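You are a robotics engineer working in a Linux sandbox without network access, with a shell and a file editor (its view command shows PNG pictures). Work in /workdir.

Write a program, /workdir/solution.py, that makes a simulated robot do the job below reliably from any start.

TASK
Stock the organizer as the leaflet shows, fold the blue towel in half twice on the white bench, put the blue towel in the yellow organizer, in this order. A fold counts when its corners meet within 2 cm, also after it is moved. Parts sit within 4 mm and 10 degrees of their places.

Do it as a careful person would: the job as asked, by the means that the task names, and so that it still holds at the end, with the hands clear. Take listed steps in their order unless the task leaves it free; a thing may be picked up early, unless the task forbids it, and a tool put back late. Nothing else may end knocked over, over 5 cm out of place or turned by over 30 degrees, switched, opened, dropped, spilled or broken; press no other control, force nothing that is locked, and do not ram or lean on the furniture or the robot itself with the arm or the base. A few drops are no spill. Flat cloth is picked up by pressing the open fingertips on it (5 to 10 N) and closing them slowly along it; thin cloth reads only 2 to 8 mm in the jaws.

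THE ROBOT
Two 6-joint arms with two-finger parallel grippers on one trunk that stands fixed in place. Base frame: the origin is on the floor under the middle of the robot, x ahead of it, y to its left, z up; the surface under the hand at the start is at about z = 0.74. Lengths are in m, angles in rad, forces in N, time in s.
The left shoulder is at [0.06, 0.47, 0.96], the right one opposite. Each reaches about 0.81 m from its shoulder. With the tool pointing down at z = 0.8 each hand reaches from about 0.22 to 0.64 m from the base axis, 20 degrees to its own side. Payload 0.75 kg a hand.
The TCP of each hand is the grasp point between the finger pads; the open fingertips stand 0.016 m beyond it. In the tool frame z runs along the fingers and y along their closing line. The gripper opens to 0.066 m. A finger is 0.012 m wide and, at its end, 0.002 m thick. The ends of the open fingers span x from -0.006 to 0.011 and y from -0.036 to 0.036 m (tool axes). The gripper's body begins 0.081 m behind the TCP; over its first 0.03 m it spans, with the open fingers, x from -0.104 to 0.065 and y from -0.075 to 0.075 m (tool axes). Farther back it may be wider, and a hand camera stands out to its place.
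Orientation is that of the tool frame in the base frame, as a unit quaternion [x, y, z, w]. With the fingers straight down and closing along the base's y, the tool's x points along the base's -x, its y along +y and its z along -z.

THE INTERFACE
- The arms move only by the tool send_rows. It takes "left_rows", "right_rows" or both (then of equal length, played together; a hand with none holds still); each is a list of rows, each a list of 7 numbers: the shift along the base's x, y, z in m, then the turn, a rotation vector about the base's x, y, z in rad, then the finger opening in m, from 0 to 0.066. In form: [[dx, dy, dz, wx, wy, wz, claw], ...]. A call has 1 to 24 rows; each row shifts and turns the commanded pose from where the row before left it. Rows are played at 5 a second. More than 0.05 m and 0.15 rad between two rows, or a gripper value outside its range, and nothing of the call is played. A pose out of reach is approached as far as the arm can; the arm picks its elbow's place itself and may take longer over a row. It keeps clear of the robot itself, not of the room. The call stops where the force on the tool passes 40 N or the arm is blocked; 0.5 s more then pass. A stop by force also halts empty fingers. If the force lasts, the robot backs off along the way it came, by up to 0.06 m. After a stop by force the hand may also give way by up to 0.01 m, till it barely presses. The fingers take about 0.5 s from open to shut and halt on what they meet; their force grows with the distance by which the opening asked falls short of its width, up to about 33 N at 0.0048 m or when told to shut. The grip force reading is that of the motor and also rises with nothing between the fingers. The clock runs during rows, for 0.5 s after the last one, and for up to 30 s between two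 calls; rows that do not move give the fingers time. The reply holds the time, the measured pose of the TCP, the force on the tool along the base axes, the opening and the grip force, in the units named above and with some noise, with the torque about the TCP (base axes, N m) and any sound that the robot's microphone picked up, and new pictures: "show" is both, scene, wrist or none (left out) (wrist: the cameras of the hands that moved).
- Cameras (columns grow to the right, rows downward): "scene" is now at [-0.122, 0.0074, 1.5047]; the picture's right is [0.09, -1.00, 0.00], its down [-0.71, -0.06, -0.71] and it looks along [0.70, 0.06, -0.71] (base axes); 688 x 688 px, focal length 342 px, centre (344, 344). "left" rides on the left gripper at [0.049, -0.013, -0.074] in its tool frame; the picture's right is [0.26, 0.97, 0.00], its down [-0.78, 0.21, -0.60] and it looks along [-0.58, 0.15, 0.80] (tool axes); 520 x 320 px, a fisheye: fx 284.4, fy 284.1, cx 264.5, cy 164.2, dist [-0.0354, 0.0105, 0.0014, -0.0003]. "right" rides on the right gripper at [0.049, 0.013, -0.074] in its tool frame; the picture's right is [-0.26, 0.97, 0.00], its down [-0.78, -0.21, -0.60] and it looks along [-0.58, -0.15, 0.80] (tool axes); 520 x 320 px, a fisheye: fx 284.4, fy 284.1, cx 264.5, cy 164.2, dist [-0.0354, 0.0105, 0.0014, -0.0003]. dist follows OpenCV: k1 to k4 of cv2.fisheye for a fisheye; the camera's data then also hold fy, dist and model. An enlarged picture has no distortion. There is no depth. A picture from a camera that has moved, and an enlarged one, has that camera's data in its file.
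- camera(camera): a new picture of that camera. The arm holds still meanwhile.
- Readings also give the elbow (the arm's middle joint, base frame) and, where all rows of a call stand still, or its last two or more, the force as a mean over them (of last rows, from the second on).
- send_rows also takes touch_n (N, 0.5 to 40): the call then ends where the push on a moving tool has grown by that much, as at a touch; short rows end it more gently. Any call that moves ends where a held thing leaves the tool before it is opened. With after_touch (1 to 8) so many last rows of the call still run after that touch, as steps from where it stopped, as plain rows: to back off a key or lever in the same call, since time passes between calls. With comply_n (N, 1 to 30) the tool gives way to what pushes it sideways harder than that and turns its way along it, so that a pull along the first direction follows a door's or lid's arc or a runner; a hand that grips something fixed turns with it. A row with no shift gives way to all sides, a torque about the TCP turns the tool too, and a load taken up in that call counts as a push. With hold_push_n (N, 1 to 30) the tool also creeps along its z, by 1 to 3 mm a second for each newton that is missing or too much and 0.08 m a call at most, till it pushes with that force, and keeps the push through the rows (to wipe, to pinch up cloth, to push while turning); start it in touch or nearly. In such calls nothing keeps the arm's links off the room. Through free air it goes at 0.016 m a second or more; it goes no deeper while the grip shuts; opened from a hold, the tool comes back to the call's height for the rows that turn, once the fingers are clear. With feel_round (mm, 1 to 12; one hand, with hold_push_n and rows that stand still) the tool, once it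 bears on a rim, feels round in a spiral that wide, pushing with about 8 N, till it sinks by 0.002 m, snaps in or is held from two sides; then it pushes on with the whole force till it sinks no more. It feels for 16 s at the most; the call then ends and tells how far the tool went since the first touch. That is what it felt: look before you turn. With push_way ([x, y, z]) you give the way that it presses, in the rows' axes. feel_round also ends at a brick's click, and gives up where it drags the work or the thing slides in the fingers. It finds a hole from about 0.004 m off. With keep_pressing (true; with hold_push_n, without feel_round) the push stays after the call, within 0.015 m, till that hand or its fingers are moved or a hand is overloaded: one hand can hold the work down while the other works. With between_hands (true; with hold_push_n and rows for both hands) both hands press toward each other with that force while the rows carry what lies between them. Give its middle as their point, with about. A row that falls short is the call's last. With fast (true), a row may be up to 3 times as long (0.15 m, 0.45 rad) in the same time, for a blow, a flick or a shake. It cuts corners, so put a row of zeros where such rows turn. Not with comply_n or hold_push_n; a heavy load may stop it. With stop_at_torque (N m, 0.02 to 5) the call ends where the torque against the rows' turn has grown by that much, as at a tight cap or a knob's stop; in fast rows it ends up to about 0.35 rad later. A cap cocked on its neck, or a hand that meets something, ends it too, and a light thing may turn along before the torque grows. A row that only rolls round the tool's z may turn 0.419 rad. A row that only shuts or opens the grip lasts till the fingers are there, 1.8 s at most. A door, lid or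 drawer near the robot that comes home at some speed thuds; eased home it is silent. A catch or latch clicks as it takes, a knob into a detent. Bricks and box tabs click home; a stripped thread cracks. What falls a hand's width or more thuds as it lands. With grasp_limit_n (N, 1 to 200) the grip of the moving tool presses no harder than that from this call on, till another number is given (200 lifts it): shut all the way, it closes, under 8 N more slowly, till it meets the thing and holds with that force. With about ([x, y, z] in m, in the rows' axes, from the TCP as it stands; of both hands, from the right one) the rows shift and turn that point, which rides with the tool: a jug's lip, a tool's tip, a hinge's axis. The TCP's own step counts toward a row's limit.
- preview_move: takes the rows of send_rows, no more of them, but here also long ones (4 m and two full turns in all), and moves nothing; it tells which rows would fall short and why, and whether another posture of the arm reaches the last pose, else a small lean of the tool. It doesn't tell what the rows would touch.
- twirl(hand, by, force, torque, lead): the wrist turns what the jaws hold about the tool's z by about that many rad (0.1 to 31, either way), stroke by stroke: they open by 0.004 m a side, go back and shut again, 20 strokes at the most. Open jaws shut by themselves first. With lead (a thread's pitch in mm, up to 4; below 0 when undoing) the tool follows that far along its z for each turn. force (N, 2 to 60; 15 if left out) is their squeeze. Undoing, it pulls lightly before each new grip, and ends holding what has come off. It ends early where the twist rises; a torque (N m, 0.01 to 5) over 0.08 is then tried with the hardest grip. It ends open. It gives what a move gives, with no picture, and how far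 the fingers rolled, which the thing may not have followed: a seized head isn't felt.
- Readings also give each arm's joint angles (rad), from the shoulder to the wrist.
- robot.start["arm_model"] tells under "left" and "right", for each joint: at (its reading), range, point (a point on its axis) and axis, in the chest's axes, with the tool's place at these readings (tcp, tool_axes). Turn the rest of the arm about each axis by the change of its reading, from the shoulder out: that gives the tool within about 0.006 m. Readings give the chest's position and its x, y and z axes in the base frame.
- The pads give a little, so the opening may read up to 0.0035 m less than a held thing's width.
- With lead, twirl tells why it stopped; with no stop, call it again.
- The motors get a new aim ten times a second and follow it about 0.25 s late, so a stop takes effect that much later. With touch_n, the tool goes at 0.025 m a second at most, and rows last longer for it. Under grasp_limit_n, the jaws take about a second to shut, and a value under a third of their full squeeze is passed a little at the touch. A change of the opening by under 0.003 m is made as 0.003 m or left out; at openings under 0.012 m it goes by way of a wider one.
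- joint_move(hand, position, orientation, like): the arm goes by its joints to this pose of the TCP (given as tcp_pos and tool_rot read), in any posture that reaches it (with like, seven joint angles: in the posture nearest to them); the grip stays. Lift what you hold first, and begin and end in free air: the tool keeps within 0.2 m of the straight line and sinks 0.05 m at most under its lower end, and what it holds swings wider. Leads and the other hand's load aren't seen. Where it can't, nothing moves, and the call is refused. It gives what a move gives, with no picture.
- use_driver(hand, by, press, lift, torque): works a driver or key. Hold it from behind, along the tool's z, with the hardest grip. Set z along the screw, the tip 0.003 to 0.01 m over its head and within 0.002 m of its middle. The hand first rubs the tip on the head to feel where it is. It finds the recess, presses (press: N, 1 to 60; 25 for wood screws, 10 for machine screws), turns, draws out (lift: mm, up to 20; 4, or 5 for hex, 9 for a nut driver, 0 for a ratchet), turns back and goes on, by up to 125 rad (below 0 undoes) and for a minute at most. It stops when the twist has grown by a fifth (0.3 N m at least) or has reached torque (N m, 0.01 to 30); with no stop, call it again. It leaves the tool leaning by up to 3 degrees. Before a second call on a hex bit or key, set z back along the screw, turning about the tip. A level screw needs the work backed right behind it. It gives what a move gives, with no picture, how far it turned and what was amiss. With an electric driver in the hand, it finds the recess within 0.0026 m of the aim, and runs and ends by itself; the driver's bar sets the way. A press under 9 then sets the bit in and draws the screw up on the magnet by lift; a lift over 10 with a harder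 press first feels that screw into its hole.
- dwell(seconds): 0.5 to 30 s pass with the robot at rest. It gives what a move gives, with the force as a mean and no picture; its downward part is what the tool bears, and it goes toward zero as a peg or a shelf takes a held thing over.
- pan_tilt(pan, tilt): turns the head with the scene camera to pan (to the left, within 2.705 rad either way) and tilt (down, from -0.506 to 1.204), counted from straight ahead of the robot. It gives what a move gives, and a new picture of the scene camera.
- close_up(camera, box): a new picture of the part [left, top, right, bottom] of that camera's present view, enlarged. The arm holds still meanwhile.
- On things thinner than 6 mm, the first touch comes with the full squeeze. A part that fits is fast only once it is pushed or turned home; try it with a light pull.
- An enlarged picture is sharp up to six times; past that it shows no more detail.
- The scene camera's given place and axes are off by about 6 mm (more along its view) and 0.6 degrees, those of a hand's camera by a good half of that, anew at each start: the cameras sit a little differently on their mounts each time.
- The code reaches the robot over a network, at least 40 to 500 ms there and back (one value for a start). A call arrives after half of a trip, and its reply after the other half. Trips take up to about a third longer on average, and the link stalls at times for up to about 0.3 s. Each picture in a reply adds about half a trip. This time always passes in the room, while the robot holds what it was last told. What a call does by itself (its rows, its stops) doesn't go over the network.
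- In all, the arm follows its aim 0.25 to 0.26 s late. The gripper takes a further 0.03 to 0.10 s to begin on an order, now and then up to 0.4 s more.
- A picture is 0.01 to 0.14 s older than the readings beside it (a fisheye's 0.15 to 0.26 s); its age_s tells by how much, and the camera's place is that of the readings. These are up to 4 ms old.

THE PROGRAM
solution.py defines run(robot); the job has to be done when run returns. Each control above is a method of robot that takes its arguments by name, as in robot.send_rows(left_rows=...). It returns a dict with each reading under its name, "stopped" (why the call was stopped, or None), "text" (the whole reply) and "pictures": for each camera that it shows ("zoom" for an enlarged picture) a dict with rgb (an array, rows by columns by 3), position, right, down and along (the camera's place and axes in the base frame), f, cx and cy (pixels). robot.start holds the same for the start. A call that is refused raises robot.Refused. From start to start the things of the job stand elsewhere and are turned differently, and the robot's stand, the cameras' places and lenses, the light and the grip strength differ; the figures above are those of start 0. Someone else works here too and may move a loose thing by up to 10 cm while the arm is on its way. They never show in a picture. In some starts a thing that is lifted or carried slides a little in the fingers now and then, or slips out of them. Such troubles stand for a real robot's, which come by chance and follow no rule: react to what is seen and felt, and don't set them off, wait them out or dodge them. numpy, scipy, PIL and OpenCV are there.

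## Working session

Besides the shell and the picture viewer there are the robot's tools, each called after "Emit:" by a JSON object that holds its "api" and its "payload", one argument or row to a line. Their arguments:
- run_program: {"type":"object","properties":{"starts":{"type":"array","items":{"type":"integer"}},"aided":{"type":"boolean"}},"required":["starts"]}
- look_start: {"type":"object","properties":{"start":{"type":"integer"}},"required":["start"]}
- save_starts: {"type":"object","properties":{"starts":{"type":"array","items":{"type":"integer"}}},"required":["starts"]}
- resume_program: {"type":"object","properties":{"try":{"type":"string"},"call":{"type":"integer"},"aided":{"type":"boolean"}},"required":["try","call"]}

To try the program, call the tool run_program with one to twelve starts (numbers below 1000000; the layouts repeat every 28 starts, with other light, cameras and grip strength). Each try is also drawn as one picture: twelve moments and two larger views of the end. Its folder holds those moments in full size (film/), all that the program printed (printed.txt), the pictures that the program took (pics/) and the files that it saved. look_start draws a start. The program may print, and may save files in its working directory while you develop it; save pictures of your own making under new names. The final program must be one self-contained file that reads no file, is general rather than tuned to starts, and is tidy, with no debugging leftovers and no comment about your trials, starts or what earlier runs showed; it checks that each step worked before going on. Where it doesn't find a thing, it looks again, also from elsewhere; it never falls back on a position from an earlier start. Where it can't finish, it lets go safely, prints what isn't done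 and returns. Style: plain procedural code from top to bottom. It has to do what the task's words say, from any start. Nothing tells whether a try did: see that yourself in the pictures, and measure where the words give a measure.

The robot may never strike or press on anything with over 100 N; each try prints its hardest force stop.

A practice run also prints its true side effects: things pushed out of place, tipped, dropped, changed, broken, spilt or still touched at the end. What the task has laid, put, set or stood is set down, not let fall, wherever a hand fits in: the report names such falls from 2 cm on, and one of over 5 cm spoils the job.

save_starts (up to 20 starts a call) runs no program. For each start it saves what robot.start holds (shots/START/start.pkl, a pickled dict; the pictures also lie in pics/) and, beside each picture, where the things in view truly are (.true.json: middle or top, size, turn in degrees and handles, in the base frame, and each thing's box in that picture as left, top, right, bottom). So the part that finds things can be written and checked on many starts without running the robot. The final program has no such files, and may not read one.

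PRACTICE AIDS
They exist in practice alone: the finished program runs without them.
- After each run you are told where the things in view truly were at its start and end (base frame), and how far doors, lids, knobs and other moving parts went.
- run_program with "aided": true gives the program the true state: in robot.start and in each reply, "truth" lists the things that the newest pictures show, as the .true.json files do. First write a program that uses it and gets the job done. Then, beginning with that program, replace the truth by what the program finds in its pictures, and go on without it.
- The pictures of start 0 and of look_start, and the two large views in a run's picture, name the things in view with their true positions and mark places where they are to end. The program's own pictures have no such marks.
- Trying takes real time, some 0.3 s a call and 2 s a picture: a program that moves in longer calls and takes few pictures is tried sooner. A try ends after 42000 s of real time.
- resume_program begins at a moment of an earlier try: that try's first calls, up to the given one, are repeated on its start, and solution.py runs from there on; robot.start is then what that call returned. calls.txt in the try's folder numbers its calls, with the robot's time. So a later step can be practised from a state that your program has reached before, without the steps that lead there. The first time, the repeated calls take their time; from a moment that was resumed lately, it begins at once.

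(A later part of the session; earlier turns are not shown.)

```bash
cd /workdir; cat dev/tops.py; python3 dev/tops.py 120 250 7 20:7-34; grep -vE "bear|shut|aimed|over|rubbed|  down" runs/120_start20/log.txt | sed -n '/TOP 7 /,$p' | cut -c1-150 | head -120
```

```text
import sys,glob,cv2,numpy as np
# tops.py run size cols start:first-last ...
run,size,mc=sys.argv[1],int(sys.argv[2]),int(sys.argv[3]); rows=[]
for spec in sys.argv[4:]:
    s,*r=spec.split(':'); F=sorted(glob.glob(f'runs/{run}_start{s}/top*.png'))
    if r: a,b=map(int,r[0].split('-')); F=F[a:b+1]
    ims=[cv2.putText(cv2.resize(cv2.imread(f),(size,size),interpolation=cv2.INTER_AREA),s+'.'+f[-6:-4],(int(size*.13),int(size*.26)),0,0.45,(0,0,200),1) for f in F]
    rows+=[i[int(size*.2):int(size*.98),int(size*.12):int(size*.98)] if len(r) else i for i in ims]
rows=[rows[i:i+mc] for i in range(0,len(rows),mc)]
n=max(map(len,rows))
cv2.imwrite('view/a.png',np.vstack([np.hstack(r+[r[0]*0]*(n-len(r))) for r in rows]))
227 TOP 7 hang 0.00 0.27 [342, 156, 741, 337, 163, 748, 324, 153, 746, 324, 146, 741]
227    pinch left effort 0.00 c2[-3,0,4]
243     closed ('left', 0.0019, 'c0[-14,16,-6]')
252 TOP 8 end 0.3 [371, 153, 743, 380, 252, 952, 398, 200, 741, 438, 35, 741]
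257    nip right seen [0, 0] effort 0.30 c3[90,11,-1]
261   STOP row 4 (right hand): the held thing left the tool; the commanded pose is [5.6, -4.3, 2.8] [7.7, 15.0, 1.9]
268     closed ('right', 0.0027, 'c3[78,-21,-3]')
272      part [287] [15]
273      part [302] [14]
274      part [316] [15]
275      part [331] [14]
276      part [346] [16]
277      part [361] [15]
278      part [374] [12]
279      part [385] [11]
280      part [380] [-4]
280    taut [380] [0.0018, 0.0029] c1[-19,14,11] c3[23,-32,-77]
295 TOP 9 end 0.55 [368, 222, 741, 627, 318, 750, 437, 91, 744, 557, -43, 753]
305 TOP 10 end 0.2 [393, -3, 741, 439, 77, 741, 381, -146, 812, 378, -141, 876]
312    nip left seen [-1, -1] effort 0.00 c1[-2,2,-1]
322     closed ('left', 0.0, 'c1[-15,2,-3]')
329    nip left seen [3, -1] effort 0.00 c1[-2,2,-1]
339     closed ('left', 0.0027, 'c1[-1,3,16]')
342   STOP row 7 (left hand): the force on the tool passed its limit at 40 N (the  [-9.8, 10.2, -4.0] [-1.7, -1.7, -0.9]
344   STOP row 4 (left hand): the force on the tool passed its limit at 40 N (the  [-10.2, 9.9, -4.9] [5.3, 7.4, 3.1]
347      part [268] [17]
348      part [282] [14]
349      part [296] [14]
350      part [311] [15]
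351      part [326] [15]
352      part [341] [15]
353      part [355] [14]
354      part [367] [12]
355      part [378] [11]
356      part [373] [-6]
356    taut [373] [0.0026, 0.0026] c1[0,2,17] c3[-5,-32,-81]
376 TOP 11 end 0.53 [374, 230, 741, 528, 267, 742, 442, 91, 745, 551, -46, 753]
385 TOP 12 end 0.23 [377, 24, 741, 404, 97, 741, 384, -166, 794, 394, -161, 885]
389    nip left seen [-2, 3] effort 0.00 c1[8,-14,-1]
399     closed ('left', 0.0035, 'c1[-2,2,-3]')
404      part [282] [16]
405      part [298] [15]
406      part [313] [15]
407      part [328] [15]
408      part [342] [14]
409      part [356] [14]
410      part [368] [12]
411      part [378] [11]
412      part [373] [-5]
412    taut [373] [0.0024, 0.0026] c1[0,2,-3] c3[-10,-25,-87]
430 TOP 13 end 0.58 [373, 240, 741, 597, 344, 741, 448, 101, 746, 523, -39, 753]
439 TOP 14 end 0.25 [382, 22, 741, 400, 110, 741, 378, -150, 787, 448, -129, 877]
443    nip left seen [-2, 2] effort 0.00 c1[9,-2,-1]
449     closed ('left', 0.003, 'c1[1,4,0]')
465 LOOK area 0.34
465 TOP 15 hang 0.21 0.32 [442, 215, 741, 492, 349, 741, 408, 76, 743, 527, 71, 765]
469    nip left seen [0, -1] effort 0.00 c2[-2,1,1]
480     closed ('left', 0.0018, 'c2[-1,0,4]')
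488 TOP 16 end 0.21 [399, 102, 741, 380, 116, 746, 398, 235, 943, 377, 120, 746]
488    pinch right effort 0.68 c0[12,8,-1]
500     closed ('right', 0.0062, 'c1[-2,5,5]')
504      part [222] [15]
505      part [237] [15]
506      part [252] [15]
507      part [260] [8]
508      part [257] [-3]
508    taut [257] [0.0018, 0.0062] c2[0,1,5] c1[-2,6,4]
516 TOP 17 laid 51 0.19 [591, -7, 754, 595, 11, 754, 595, 259, 749, 592, 6, 756]
528 LOOK area 0.22
528 TOP 18 hang 0.08 0.2 [594, 0, 759, 576, 3, 763, 608, 271, 765, 575, 2, 755]
533    nip left seen [-12, -14] effort 0.24 c2[-12,9,23]
543     closed ('left', 0.0019, 'c2[-26,16,14]')
553 TOP 19 end 0.16 [463, 146, 741, 376, 135, 741, 380, 255, 959, 398, 122, 763]
553    pinch right effort 0.76 c3[-19,29,21]
568     closed ('right', 0.0078, 'c3[-4,2,14]')
573      part [227] [14]
574      part [242] [15]
575      part [252] [10]
576      part [257] [5]
577      part [255] [-2]
577    taut [255] [0.0019, 0.0053] c2[-9,27,14] c3[-1,6,14]
586 TOP 20 laid 247 0.23 [529, -34, 745, 576, 0, 743, 582, 281, 759, 590, 8, 764]
599 LOOK area 0.28
599 TOP 21 hang 0.09 0.28 [514, -26, 746, 565, -1, 748, 601, 295, 759, 596, 16, 766]
599    pinch left effort 1.12 c3[-28,37,24]
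611     closed ('left', 0.0074, 'c3[-25,20,26]')
619 TOP 22 end 0.12 [408, 220, 824, 366, 230, 960, 294, 292, 765, 393, 234, 977]
630 LOOK area 0.19
630 TOP 23 hang 0.00 0.19 [464, 293, 741, 464, 303, 773, 323, 298, 760, 523, 333, 757]
634    nip left seen [-6, -10] effort 0.00 c2[-5,9,18]
645     closed ('left', 0.0019, 'c2[-1,-3,12]')
654 TOP 24 end 0.25 [338, 52, 749, 412, 137, 742, 395, 230, 951, 437, 232, 749]
658    nip right seen [1, -2] effort 0.42 c0[-7,1,7]
668     closed ('right', 0.0019, 'c0[-8,0,14]')
673      part [263] [14]
674      part [278] [15]
676      part [294] [16]
676      part [309] [15]
678      part [324] [15]
678      part [339] [15]
680      part [355] [16]
680      part [370] [16]
682      part [384] [14]
682      part [380] [-4]
682    taut [380] [0.0019, 0.0019] c2[2,-3,13] c0[-4,-5,17]
700 TOP 25 end 0.51 [576, -5, 758, 408, 161, 741, 611, 408, 741, 397, 233, 741]
709 TOP 26 end 0.23 [393, -91, 960, 398, -91, 746, 345, 153, 744, 357, -10, 741]
714    nip left seen [1, -2] effort 0.00 c2[-5,5,2]
718   STOP row 4 (left hand): the held thing left the tool; the commanded pose is  [0.2, -0.7, 1.5] [-1.8, -1.1, 0.0]
721     closed ('left', 0.0, 'c2[-9,18,-5]')
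728    nip left seen [-3, 4] effort 0.00 c2[-5,3,5]
734     closed ('left', 0.0026, 'c2[-16,-3,9]')
739      part [300] [16]
740      part [315] [15]
741      part [330] [14]
742      part [344] [14]
743      part [360] [16]
744      part [375] [15]
745      part [390] [15]
746      part [384] [-5]
```

View /workdir/view/a.png

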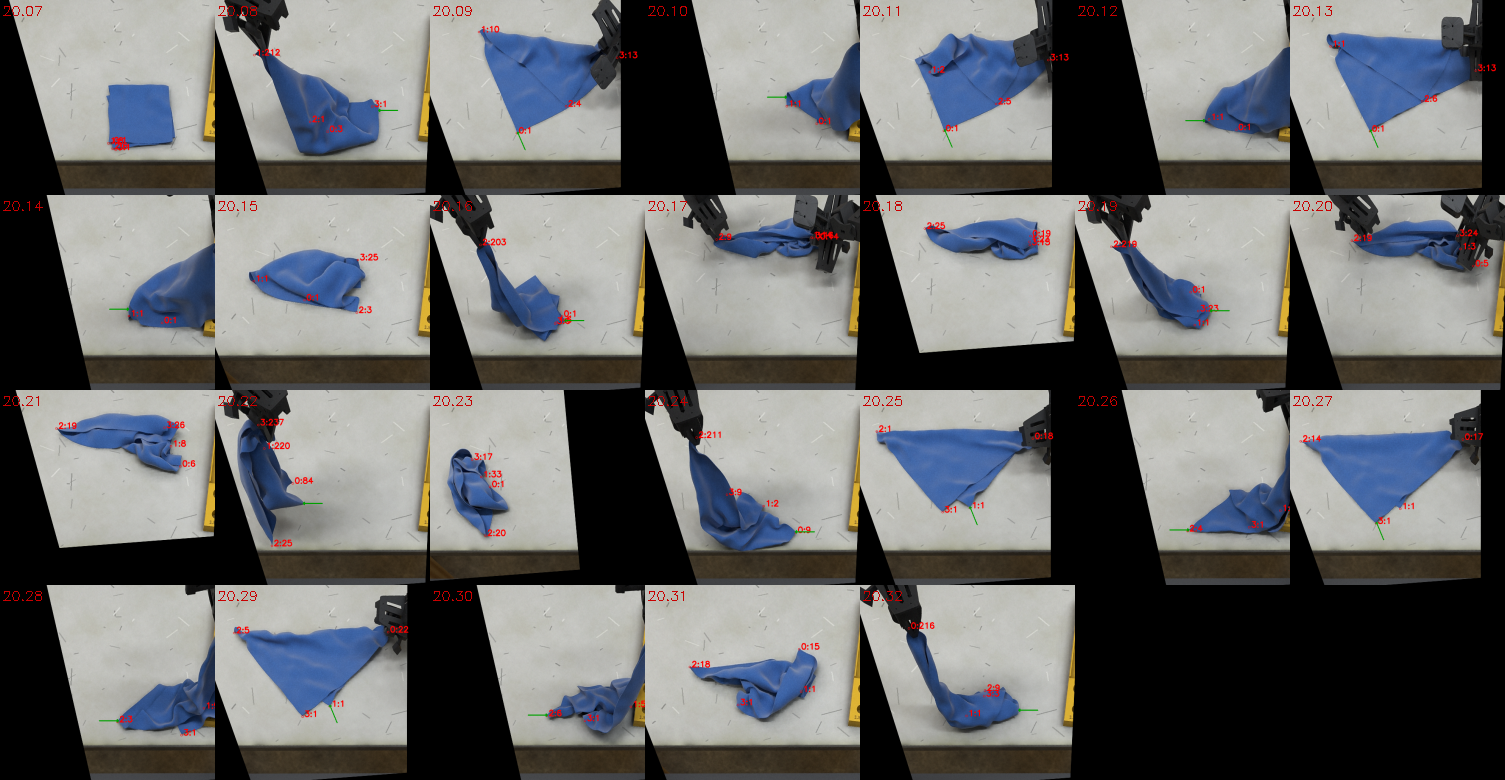

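```bash
cd /workdir; python3 dev/tops.py 120 230 8 11:1-27 21:4-31; grep -vE "bear|shut|aimed|over|rubbed|  down|part|fit|half" runs/120_start21/log.txt | sed -n '/TOP 4 /,$p' | cut -c1-130 | head -90
```

```text
176 TOP 4 pair 0.10 0.34 [464, 203, 741, 341, 24, 750, 358, 30, 745, 584, 85, 741]
180    nip right seen [-5, -1] effort 0.28 c2[-114,74,3]
191     closed ('right', 0.0021, 'c2[-112,56,0]')
195    nip left seen [1, 1] effort 0.00 c0[-2,6,-1]
205     closed ('left', 0.0018, 'c0[-1,5,4]')
218    taut [307] [0.0018, 0.0022] c0[-1,4,4] c1[-49,56,-87]
226 TOP 5 laid 250 0.32 [599, 306, 752, 490, 69, 741, 501, 128, 755, 496, 224, 741]
229     OUT OF REACH right [ 0.6043 -0.0165  0.739   0.174   0.      0.    ]
239 LOOK area 0.34
239 TOP 6 hang 0.21 0.32 [594, 339, 741, 493, 80, 741, 492, 123, 747, 491, 236, 741]
243    nip left seen [0, -1] effort 0.20 c1[-2,-1,-1]
249     closed ('left', 0.0014, 'c1[-1,-3,8]')
257 TOP 7 end 0.28 [493, 186, 741, 441, 224, 947, 461, 156, 741, 411, -34, 743]
262    nip right seen [-7, -3] effort 0.00 c3[26,9,1]
267     closed ('right', 0.0022, 'c3[19,-1,-4]')
279    taut [386] [0.0014, 0.0021] c1[2,-5,8] c3[14,-28,-23]
297 TOP 8 end 0.5 [385, 210, 749, 634, 357, 741, 433, 113, 741, 592, 15, 741]
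297     OUT OF REACH right [ 0.4431  0.1093  1.2    -0.3698  0.      0.    ]
306 TOP 9 end 0.26 [408, -78, 741, 414, 123, 741, 511, -86, 741, 436, -115, 913]
319 LOOK area 0.26
319 TOP 10 hang 0.03 0.29 [416, -73, 741, 420, 121, 741, 513, -90, 741, 517, -11, 742]
326    nip left seen [-3, -1] effort 0.78 c3[-45,-30,0]
332     closed ('left', 0.0, 'c3[-35,-21,-2]')
340    nip left seen [-6, 7] effort 0.75 c3[-42,-31,0]
350     closed ('left', 0.0019, 'c3[-23,-20,0]')
358 TOP 11 end 0.27 [409, 144, 748, 489, 138, 741, 442, 178, 763, 449, 210, 884]
372 LOOK area 0.35
372 TOP 12 hang 0.09 0.36 [403, 147, 747, 489, 139, 741, 443, 213, 755, 526, 291, 754]
376    nip left seen [1, 0] effort 0.00 c1[0,-2,-1]
388     closed ('left', 0.0026, 'c1[-1,0,-1]')
397 TOP 13 end 0.31 [392, 194, 750, 441, 231, 941, 416, 173, 741, 520, 45, 743]
397    pinch right effort 0.40 c3[97,24,1]
410     closed ('right', 0.0034, 'c3[66,9,4]')
420    taut [339] [0.0029, 0.0034] c1[0,-1,0] c3[26,56,8]
438 TOP 14 end 0.36 [489, 49, 759, 671, 218, 742, 434, 144, 743, 610, 44, 771]
438     OUT OF REACH right [0.4431 0.1093 1.2    0.899  0.     0.    ]
446 TOP 15 end 0.13 [458, -85, 812, 398, -36, 741, 484, -47, 752, 450, -59, 916]
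456 LOOK area 0.28
456 TOP 16 hang 0.14 0.29 [477, -18, 753, 408, -6, 741, 504, -29, 741, 515, 89, 748]
462    nip left seen [-2, 0] effort 0.12 c1[53,11,-1]
472     closed ('left', 0.0035, 'c1[30,3,-4]')
480 TOP 17 end 0.19 [447, 164, 750, 436, 229, 893, 450, 241, 752, 434, 173, 741]
495 LOOK area 0.29
495 TOP 18 hang 0.00 0.3 [461, 169, 743, 512, 307, 757, 447, 263, 743, 417, 175, 749]
499    nip left seen [-1, 0] effort 0.00 c3[-3,-3,7]
509     closed ('left', 0.0021, 'c3[1,-2,25]')
518 TOP 19 end 0.23 [523, 122, 746, 439, 90, 741, 434, 191, 741, 444, 232, 963]
518    pinch right effort 0.72 c1[-5,24,-1]
530     closed ('right', 0.0067, 'c1[-1,-3,7]')
539    taut [285] [0.0022, 0.007] c3[4,-1,25] c1[-1,-2,9]
548 TOP 20 laid 163 0.36 [457, 104, 741, 595, -1, 754, 509, 82, 773, 600, 285, 775]
560 LOOK area 0.43
560 TOP 21 hang 0.17 0.41 [457, 108, 741, 603, -7, 751, 500, 81, 750, 584, 279, 745]
564    nip left seen [0, 0] effort 0.06 c3[-3,0,3]
575     closed ('left', 0.0019, 'c3[2,1,10]')
584 TOP 22 end 0.26 [444, 201, 747, 411, 20, 749, 448, 159, 767, 445, 231, 949]
589    nip right seen [0, 0] effort 0.27 c1[28,21,7]
594     closed ('right', 0.0019, 'c1[18,10,-3]')
606    taut [382] [0.0019, 0.0018] c3[3,1,11] c1[19,-19,-54]
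624 TOP 23 end 0.48 [410, 172, 741, 581, -7, 741, 437, 154, 744, 636, 356, 746]
624     OUT OF REACH right [0.4431 0.1093 1.2    1.7    0.     0.    ]
633 TOP 24 end 0.24 [422, -27, 743, 421, -103, 892, 463, -114, 773, 409, 75, 748]
638    nip left seen [-1, 2] effort 0.00 c3[-4,-2,6]
648     closed ('left', 0.0019, 'c3[-3,0,5]')
664    taut [386] [0.0019, 0.0018] c3[-1,-1,6] c1[-21,-13,-58]
681 TOP 25 end 0.49 [400, 167, 741, 570, -9, 743, 445, 136, 743, 657, 323, 747]
681     OUT OF REACH right [0.4431 0.1093 1.2    1.5648 0.     0.    ]
690 TOP 26 end 0.24 [425, -32, 744, 422, -114, 898, 458, -130, 775, 433, 91, 747]
694    nip left seen [-1, 1] effort 0.00 c3[-3,0,5]
705     closed ('left', 0.0019, 'c3[-2,0,21]')
719    taut [379] [0.0026, 0.0018] c3[-1,-2,22] c1[-15,-12,-58]
738 TOP 27 end 0.46 [419, 174, 741, 572, -14, 744, 444, 132, 743, 640, 306, 747]
738     OUT OF REACH right [0.4431 0.1093 1.2    1.5526 0.     0.    ]
746 TOP 28 end 0.24 [430, -43, 744, 420, -97, 894, 466, -127, 775, 408, 69, 747]
751    nip left seen [-1, 3] effort 0.00 c3[-3,-2,5]
762     closed ('left', 0.0019, 'c3[0,1,19]')
777 LOOK area 0.39
777 TOP 29 hang 0.16 0.39 [495, 142, 741, 484, 64, 757, 415, 103, 741, 534, 348, 757]
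781    nip left seen [-4, -5] effort 0.00 c3[-5,0,15]
792     closed ('left', 0.0016, 'c3[-1,0,24]')
801 TOP 30 end 0.31 [422, 171, 741, 517, 32, 752, 421, 201, 750, 439, 229, 959]
806    nip right seen [1, 0] effort 0.68 c1[35,15,10]
816     closed ('right', 0.004, 'c1[24,0,15]')
829    taut [380] [0.0018, 0.0035] c3[-2,-1,22] c1[29,-7,4]
847 TOP 31 end 0.45 [427, 122, 741, 623, -9, 757, 414, 160, 741, 638, 338, 747]
847     OUT OF REACH right [0.4431 0.1093 1.2    0.047  0.     0.    ]
856 TOP 32 end 0.19 [417, -73, 743, 469, -101, 942, 425, -38, 741, 490, 76, 746]
860    nip left seen [-1, 1] effort 0.19 c3[-4,2,4]
870     closed ('left', 0.0019, 'c3[2,0,4]')
886    taut [389] [0.0026, 0.003] c3[3,-2,7] c1[28,-3,6]
```

View /workdir/view/a.png

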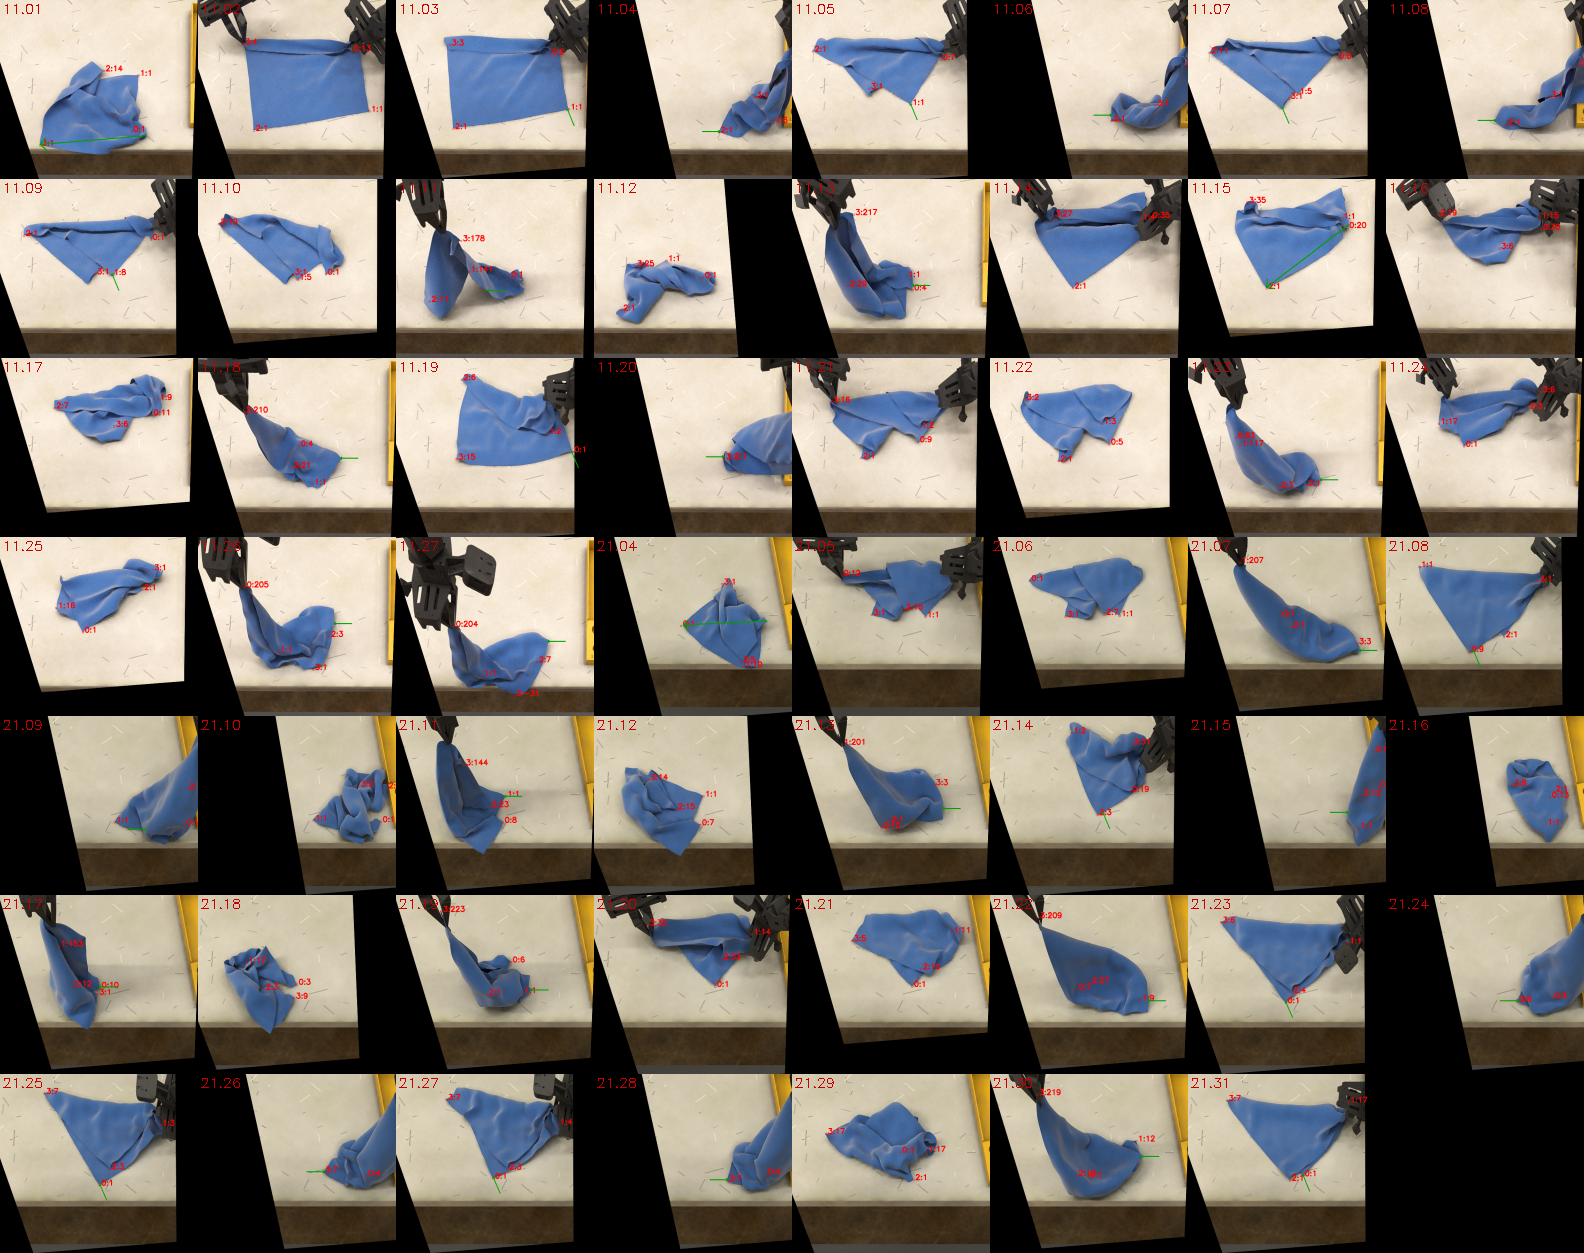

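```bash
cd /workdir; F='bear|shut|aimed|over|rubbed|  down|part|fit|half'; grep -vE "$F" runs/120_start11/log.txt | sed -n '/TOP 2 /,/TOP 6 /p' | cut -c1-140; echo; grep -vE "$F" runs/120_start3/log.txt | sed -n '/FOLD2/,$p' | cut -c1-200 | head -50; python3 dev/tops.py 120 230 8 3:24-31 6:2-9 6:18-25 12:10-17 24:0-23
```

```text
125 TOP 2 laid 334 0.77 [563, 11, 753, 400, -39, 741, 345, 293, 741, 591, 322, 744]
137 TOP 3 end 0.76 [564, 10, 742, 406, -43, 741, 350, 289, 741, 589, 298, 743]
142   STOP row 18 (right hand): the arm was blocked (forearm on the other arm); th [0.7, 0.2, 0.0] [3.0, 2.8, 0.1]
144    nip left seen [1, -1] effort 0.28 c1[-1,-1,-1]
148     closed ('left', 0.0, 'c1[5,-17,-71]')
155    nip left seen [0, 0] effort 0.28 c1[-1,-1,-1]
159     closed ('left', 0.0, 'c1[0,-15,-73]')
179 TOP 4 end 0.18 [355, -85, 936, 364, -63, 746, 340, 94, 741, 440, -9, 741]
184    nip left seen [0, 1] effort 0.00 c2[-1,0,-1]
196     closed ('left', 0.0004, 'c2[-7,9,-7]')
203    nip left seen [-3, -2] effort 0.00 c2[-3,0,-1]
214     closed ('left', 0.0019, 'c2[-6,-2,22]')
231    taut [381] [0.0027, 0.0027] c2[-8,-4,24] c0[-32,12,-7]
250 TOP 5 end 0.43 [543, 24, 747, 419, 112, 741, 572, 393, 741, 465, 231, 741]
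260 TOP 6 end 0.19 [356, -77, 943, 409, -124, 765, 372, 104, 741, 417, -23, 741]

718 FOLD2 MAX 14 1-0[5,2,0] 3-0[8,-10,3] 3-1[3,-12,3] 0-2[-12,-3,1] 1-2[-7,-1,1] 3-2[-4,-13,4] True
729    shoved left [2, -11, 2] [-26, -11, -2] [-14.5  11.3  19.5]
735   TURNED 1-0[1,-4,0] 3-0[-11,-11,3] 3-1[-12,-7,3] 0-2[-2,11,1] 1-2[-1,7,1] 3-2[-13,0,4] (array([0.5123, 0.0116]), 0.16972272098064423, 0.15549416840076447, np.float64(3.102909439808065))
735 TOP 25 staged 0.27 [598, 87, 742, 599, 83, 742, 600, 76, 741, 587, 76, 745]
739    crease -2.0816681711721685e-17
744     closed ('right', 0.0009, 'c3[72,136,3]')
746    T1 [597, 99, 742, 598, 95, 742, 599, 88, 741, 586, 87, 745] [0.0008] 1-0[1,-4,0] 3-0[-11,-12,3] 3-1[-12,-8,3] 0-2[-2,11,1] 1-2[-1,7,1] 3-2[-13,-1,4]
747   STOP row 3 (right hand): the held thing left the tool; the commanded pose is [-2.2, -0.6, -0.1] [-1.8, -1.9, 0.0]
754    T3 [597, 98, 742, 598, 95, 742, 599, 87, 741, 586, 87, 745] [0.0008] 1-0[1,-3,0] 3-0[-11,-11,3] 3-1[-12,-8,3] 0-2[-2,11,1] 1-2[-1,8,1] 3-2[-13,0,4]
762 TOP 26 T 0.27 [597, 99, 742, 598, 96, 742, 599, 88, 741, 586, 88, 745]
762 PUT 1-0[1,-3,0] 3-0[-11,-11,3] 3-1[-12,-8,3] 0-2[-2,11,1] 1-2[-1,8,1] 3-2[-13,0,4] (array([0.5137, 0.0211]), 0.16978232562541962, 0.15611527860164642, np.float64(3.1240586672888204)) [213]
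762 TOP 27 staged 0.27 [597, 99, 742, 598, 96, 742, 599, 88, 741, 586, 88, 745]
766    crease 0.0014999999999999805
772     closed ('right', 0.0, 'c3[75,134,2]')
779    crease -0.012000000000000031
784     closed ('right', 0.0002, 'c3[67,137,3]')
792 TOP 28 T 0.27 [592, 135, 742, 594, 132, 742, 595, 124, 741, 582, 124, 745]
792 PUT 1-0[2,-3,0] 3-0[-10,-11,3] 3-1[-12,-8,3] 0-2[-3,11,1] 1-2[-1,8,1] 3-2[-13,0,4] (array([0.5113, 0.054 ]), 0.17082631587982178, 0.15621568262577057, np.float64(0.01431795400889031)) [248]
801    shoved left [8, 1, 3] [-10, -17, 6] [ 7.8 -4.1  5.7]
807   TURNED 1-0[1,-3,0] 3-0[-11,-11,3] 3-1[-12,-8,3] 0-2[-2,11,1] 1-2[-1,8,1] 3-2[-13,0,4] (array([0.5106, 0.015 ]), 0.17083126306533813, 0.15667589008808136, np.float64(3.1142188196931957))
807 TOP 29 staged 0.27 [595, 92, 742, 596, 89, 742, 597, 81, 741, 584, 81, 745]
812    crease 0.0004999999999999796
817     closed ('right', 0.0, 'c3[69,135,3]')
823    crease -0.011500000000000031
829     closed ('right', 0.0, 'c3[71,133,2]')
837 TOP 30 T 0.27 [593, 122, 742, 594, 119, 742, 595, 111, 741, 582, 111, 745]
837 PUT 1-0[1,-3,0] 3-0[-11,-11,3] 3-1[-12,-8,3] 0-2[-2,11,1] 1-2[-1,8,1] 3-2[-13,0,4] (array([0.5097, 0.0436]), 0.1698731929063797, 0.15687453746795654, np.float64(3.1232926090012594)) [235]
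837 TOP 31 staged 0.27 [593, 122, 742, 594, 119, 742, 595, 111, 741, 582, 111, 745]
841    crease 0.0016499999999999792
847     closed ('right', 0.0, 'c3[65,137,3]')
853    crease -0.013000000000000032
859     closed ('right', 0.0015, 'c3[65,131,2]')
860    T1 [589, 155, 742, 591, 152, 741, 592, 144, 741, 579, 143, 745] [0.0015] 3-0[-10,-12,3] 0-1[-2,3,1] 2-1[1,-8,0] 3-1[-12,-9,4] 0-2[-3,11,1] 3-2[-13,-1,4]
869    T3 [589, 155, 742, 591, 152, 742, 592, 144, 741, 579, 143, 745] [0.0] 1-0[2,-3,0] 3-0[-10,-12,3] 3-1[-12,-9,3] 0-2[-3,11,1] 1-2[-1,8,1] 3-2[-13,-1,4]
876 TOP 32 T 0.26 [589, 155, 742, 591, 152, 742, 592, 144, 741, 579, 143, 745]
876 PUT 1-0[2,-3,0] 3-0[-10,-12,3] 3-1[-12,-9,3] 0-2[-3,11,1] 1-2[-1,8,1] 3-2[-13,-1,4] (array([0.5109, 0.0722]), 0.1699802428483963, 0.15709207952022552, np.float64(0.046574929911635345)) [268]
885    shoved left [11, 1, 2] [-16, -24, 13] [ 6.1 -1.5 16. ]
891   TURNED 1-0[1,-4,0] 3-0[-11,-11,3] 3-1[-12,-7,3] 0-2[-2,11,1] 1-2[-1,7,1] 3-2[-13,0,4] (array([0.5099, 0.0151]), 0.17088717222213745, 0.15733970701694489, np.float64(3.1041226428426505))
891 TOP 33 staged 0.27 [595, 92, 742, 596, 88, 742, 597, 81, 741, 584, 81, 745]
896    crease 0.00099999999999998
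902     closed ('right', 0.0, 'c3[70,134,3]')
908    crease -0.011850000000000032
908 GIVEUP time limit
```

View /workdir/view/a.png

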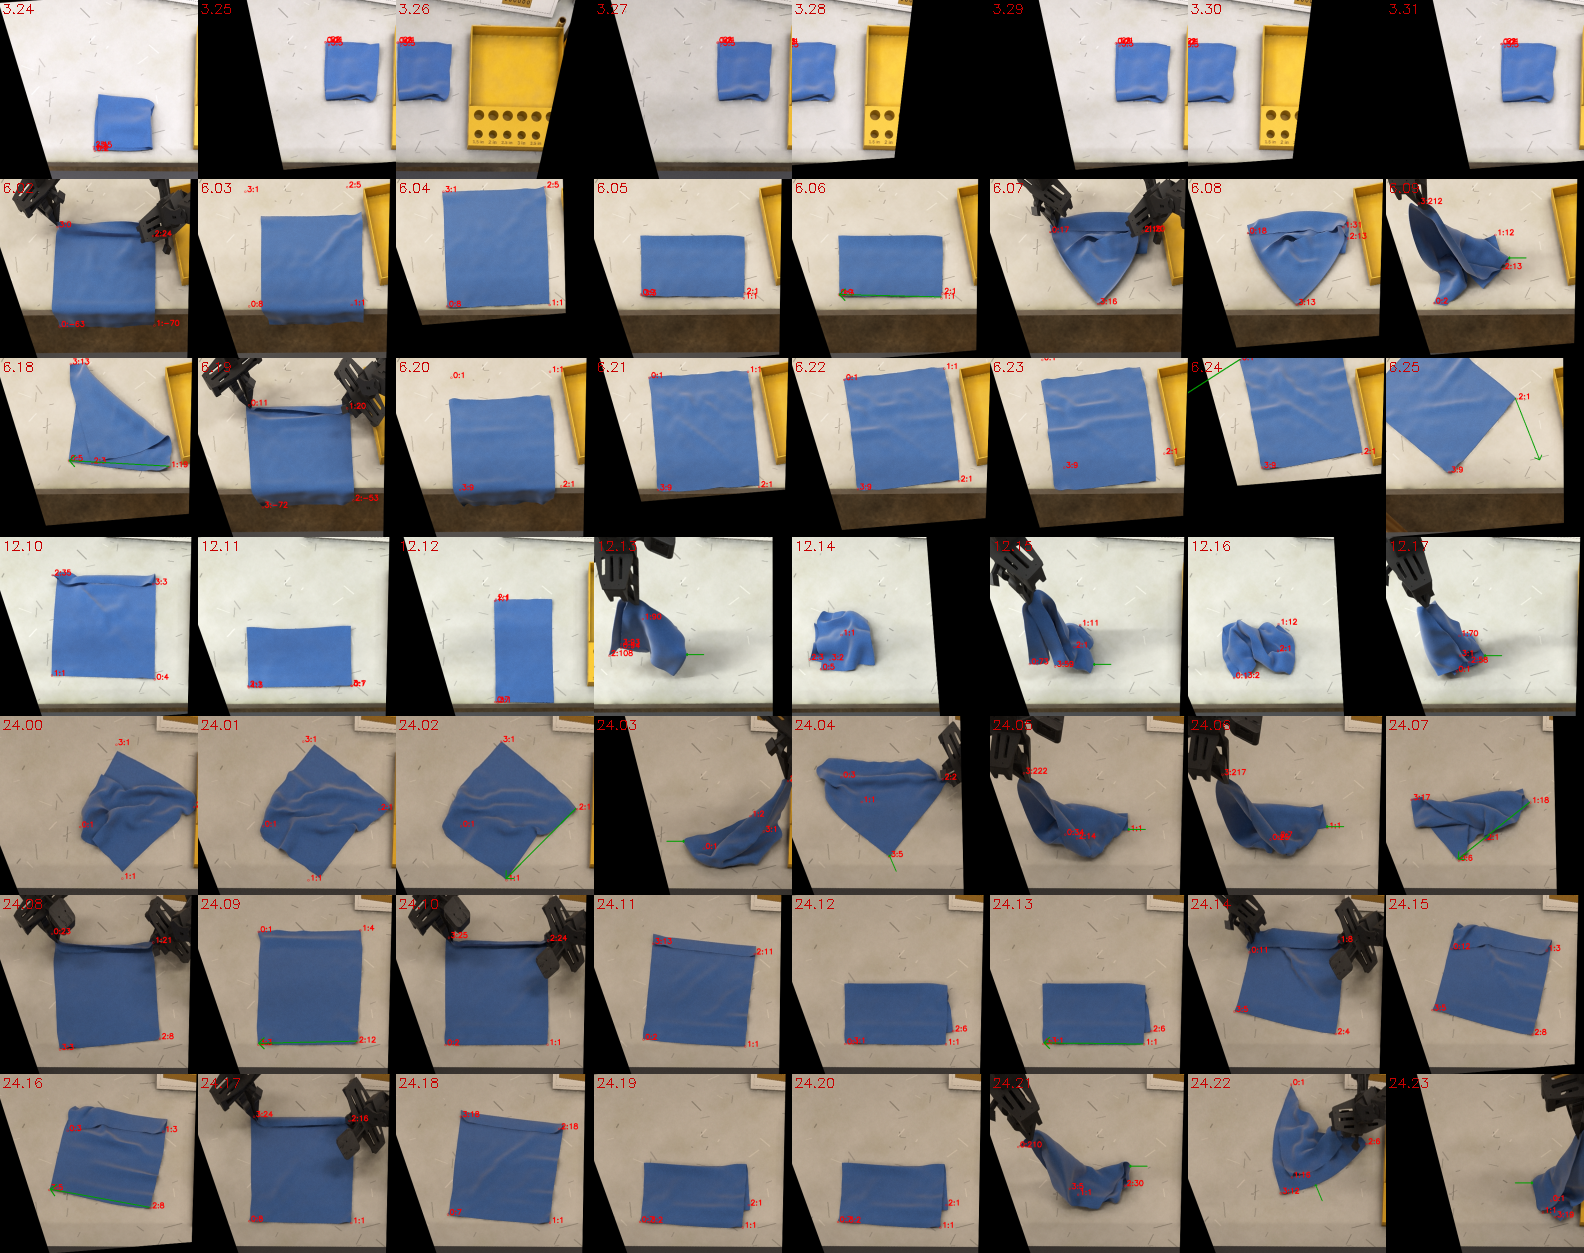

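```bash
cd /workdir; sed -n '/TOP 20 /,/TOP 26 /p' runs/120_start6/log.txt | cut -c1-190; echo; sed -n '/TOP 27 /,/TOP 30 /p' runs/120_start3/log.txt | grep -E "down|rubbed|crease|closed" | cut -c1-190; for s in 2 5 10 14; do grep -A4 "crease" runs/120_start$s/log.txt | cut -c1-120; done; sed -n '/TOP 12 /,/TOP 13 /p' runs/120_start12/log.txt | cut -c1-190
```

```text
606 TOP 20 pull 0.00 0.98 [663, 294, 741, 680, 10, 741, 350, -22, 741, 336, 266, 749]
610 LOOK area 0.97
610    half [0, 3] [286] ([1, 9], [3]) [339]
610 TOP 21 fold 0.98 [663, 294, 741, 680, 10, 741, 350, -22, 741, 336, 266, 749]
618     over [0, -1, 3]
618     aimed [-1, -1, 3]
618     over [2, -2, 6]
618     aimed [0, 1, 6]
620     down ([2, -2, 1], [-9, 0, 2]) ([2, 3, 5], [17, -12, 2])
620     bear ([2, -2, 1], [-1], 7) ([2, 3, 5], [-13], 11)
621     bear ([3, -3, 1], [10], 15) ([2, 3, 4], [-26], 8)
623     bear ([2, -3, 0], [6], 14) ([1, 3, 4], [-22], 15)
624     bear ([2, -3, 0], [2], 14) ([1, 3, 5], [-17], 16)
625     bear ([2, -3, 0], [-1], 15) ([0, 3, 6], [-5], 15)
629     shut 2.2 ([2, -3, 0], 0.0023, 15) ([0, 2, 5], 0.0, 14)
638 LOOK area 0.97
638    half [0, 3] [289] ([1, 10], [4]) [336]
638 TOP 22 fold 0.98 [658, 303, 741, 690, 15, 741, 366, -27, 741, 338, 261, 749]
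645     over [0, 3, 6]
647     aimed [0, 0, 5]
647     over [-2, -4, 14]
649     aimed [0, 0, 13]
650     down ([0, -1, 1], [6, -1, 0]) ([-1, 0, 11], [1, -23, -10])
650     bear ([0, -1, 1], [1], 7) ([-1, 0, 11], [-23], 2)
652     bear ([2, -1, 1], [11], 13) ([-5, -2, 4], [-21], 2)
653     bear ([2, -1, 1], [13], 14) ([-5, -2, 4], [-24], 6)
654     bear ([1, -1, 1], [7], 12) ([-6, -2, 4], [-22], 4)
655     bear ([1, -1, 1], [7], 15) ([-6, -3, 4], [-24], 6)
662   SLOW 5.8 time: 662.0 | left_tcp_pos: [0.5013, 0.2569, 0.7594] | left_tool_rot: [0.634, 0.772, -0.044, 0.014] | left_wrist_force: [-2.4, 1.4, 17.6] | left_mean force: [-3.95, 1.08, 17.7
662     shut 5.8 ([-1, -1, 0], 0.0027, 17) ([-4, -5, 5], 0.0, 7)
672 LOOK area 0.96
672    half [0, 3] [287] ([1, 10], [4]) [337]
681     down ([2, -2, 0], [-6, -9, 0])
683    shoved left [3, -9, 2] [-20, -22, -2] [-12.6   3.6  14.7]
684 TOP 23 pull 0.00 0.97 [715, 303, 741, 764, 21, 741, 445, -48, 741, 399, 237, 749]
689 LOOK area 0.96
689    half [0, 3] [288] ([2, 12], [5]) [337]
689 TOP 24 drag 0.00 0.97 [715, 303, 741, 764, 21, 741, 445, -48, 741, 399, 237, 749]
694    nip left seen [1, 1] effort 0.72 c0[0,-1,-1]
696     down ([4, 0, 0], [-9, -17, 0])
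700     rubbed ([718, 295, 743], 0.0019)
701     closed ('left', 0.0019, 'c0[-5,1,10]')
713 LOOK area 0.97
713 TOP 25 drag 0.00 0.99 [590, 520, 749, 807, 329, 741, 602, 77, 741, 386, 268, 749]
720    nip left seen [2, -2] effort 0.58 c2[-3,-2,-1]
723     down ([2, -2, 2], [3, -12, -2])
730     rubbed ([605, 84, 744], 0.0021)
731     closed ('left', 0.0019, 'c2[-2,-1,2]')
745 LOOK area 0.93
745    half [0, 3] [286] ([1, 11], [11]) [334]
745 TOP 26 hang 0.31 0.94 [622, 378, 749, 717, 108, 741, 405, -7, 742, 340, 273, 749]

766    crease 0.0014999999999999805
769     down ([2, 1, 2], [9, -12, 1])
771     rubbed ([515, -35, 742], 0.0046)
772     closed ('right', 0.0, 'c3[75,134,2]')
779    crease -0.012000000000000031
781     down ([2, 2, 3], [4, -14, 1])
784     rubbed ([520, -11, 742], 0.0008)
784     closed ('right', 0.0002, 'c3[67,137,3]')
799     down ([1, -1, 0], [-14, -11, 7])
812    crease 0.0004999999999999796
814     down ([1, 1, 2], [9, -4, -1])
816     rubbed ([518, -39, 742], 0.0)
817     closed ('right', 0.0, 'c3[69,135,3]')
823    crease -0.011500000000000031
826     down ([1, 2, 3], [7, -13, 0])
828     rubbed ([515, -21, 743], 0.0)
829     closed ('right', 0.0, 'c3[71,133,2]')
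272    crease -0.002500000000000023
274     down ([3, 6, 3], [8, -22, 3])
277     rubbed ([559, -14, 744], 0.0071)
278     closed ('right', 0.0064, 'c1[65,118,-5]')
279    T1 [617, 117, 744, 620, 103, 741, 614, 115, 741, 616, 117, 742] [0.0064] 0-1[-3,14,3] 2-1[-6,12,0] 3-1[-4,14,1] 0
868    crease -0.002500000000000023
870     down ([2, 3, 2], [11, -8, 0])
872     rubbed ([557, -36, 745], 0.0039)
873     closed ('right', 0.0036, 'c3[59,127,-4]')
874    T1 [605, 100, 742, 605, 100, 745, 606, 97, 747, 612, 90, 742] [0.0036] 1-0[0,0,3] 2-0[1,-3,5] 3-0[7,-10,0] 2-1[1,
610    crease -0.0005000000000000213
612     down ([3, 3, 1], [6, -4, -5])
615     rubbed ([522, -33, 745], 0.0053)
615     closed ('right', 0.005, 'c3[61,129,2]')
616    T1 [576, 102, 748, 579, 95, 747, 584, 95, 741, 580, 92, 748] [0.005] 3-0[4,-10,0] 0-1[-3,7,1] 3-1[1,-3,1] 0-2[-8,
745    crease -0.0033500000000000253
747     down ([1, 3, 2], [12, -8, -1])
750     rubbed ([571, -31, 743], 0.0063)
751     closed ('right', 0.0038, 'c1[57,126,-4]')
752    T1 [623, 101, 748, 623, 92, 741, 622, 103, 741, 619, 105, 742] [0.0038] 0-1[0,9,7] 2-1[-1,11,0] 3-1[-4,13,1] 0-2[
373 TOP 12 turned 0.51 [243, 166, 747, 537, 169, 741, 541, 166, 741, 245, 162, 741]
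373   TURNED 2-1[4,-3,0] 0-3[-2,4,6] True
378   first low 296 top 294 near[-2,4,6] far[-4,3,0]
379     over [-2, 4, 6]
382     aimed [-1, 0, 7]
383     down ([-1, -1, 2], [-7, -6, -10])
383     bear ([-1, -1, 2], [6], 10)
384     bear ([0, -2, 1], [12], 16)
385     bear ([0, -1, 1], [5], 22)
387     bear ([0, -1, 1], [0], 22)
389     shut 2.2 ([0, -1, 1], 0.0029, 26)
390    seed left low 243 top 231 near[-1,4,7] far[-13,3,1] [0.0027, 0.0503]
391    seed [272, 188, 748, 504, 183, 743, 517, 180, 741, 273, 183, 741] [0.0027, 0.0503] 1-2[-13,3,2] 0-3[-1,5,7]
392     over [-1, -2, 6]
394     aimed [0, 0, 4]
395     down ([-1, 1, 0], [8, -13, 1])
395     bear ([-1, 1, 0], [-13], 8)
396     bear ([-1, 2, 0], [-1], 14)
398     bear ([-1, 2, 0], [0], 25)
403   SLOW 5.6 time: 403.2 | left_tcp_pos: [0.3983, 0.1409, 0.7655] | left_tool_rot: [0.667, 0.726, -0.115, 0.118] | left_wrist_force: [5.7, -6.9, 6.1] | left_mean force: [8.12, -7.22, 7.53]
403     shut 5.6 ([2, 4, 0], 0.001, 21)
404    seed right low 257 top 248 near[-2,1,7] far[-11,2,2] [0.0027, 0.0009]
406    seed [262, 159, 748, 510, 165, 742, 522, 163, 741, 264, 158, 741] [0.0027, 0.0009] 1-2[-12,2,1] 0-3[-2,1,7]
406   gathered low 258 top 248 near[-2,1,7] far[-12,2,1]
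406    middle 2 [-3, -19, 4] [2, 20, 3] [0.26, 0.6] [126] [164] [0.0027, 0.0009]
406    pinched [262, 159, 748, 510, 165, 742, 522, 163, 741, 264, 158, 741] [] 1-2[-12,2,1] 0-3[-2,1,7]
408   STOP row 4 (right hand): the held thing left the tool; the commanded pose is [3.8, -3.2, 1.0] [-4.7, -4.5, -0.6]
426 TOP 13 end 0.13 [337, 330, 834, 413, 277, 830, 308, 353, 848, 346, 331, 833]
```

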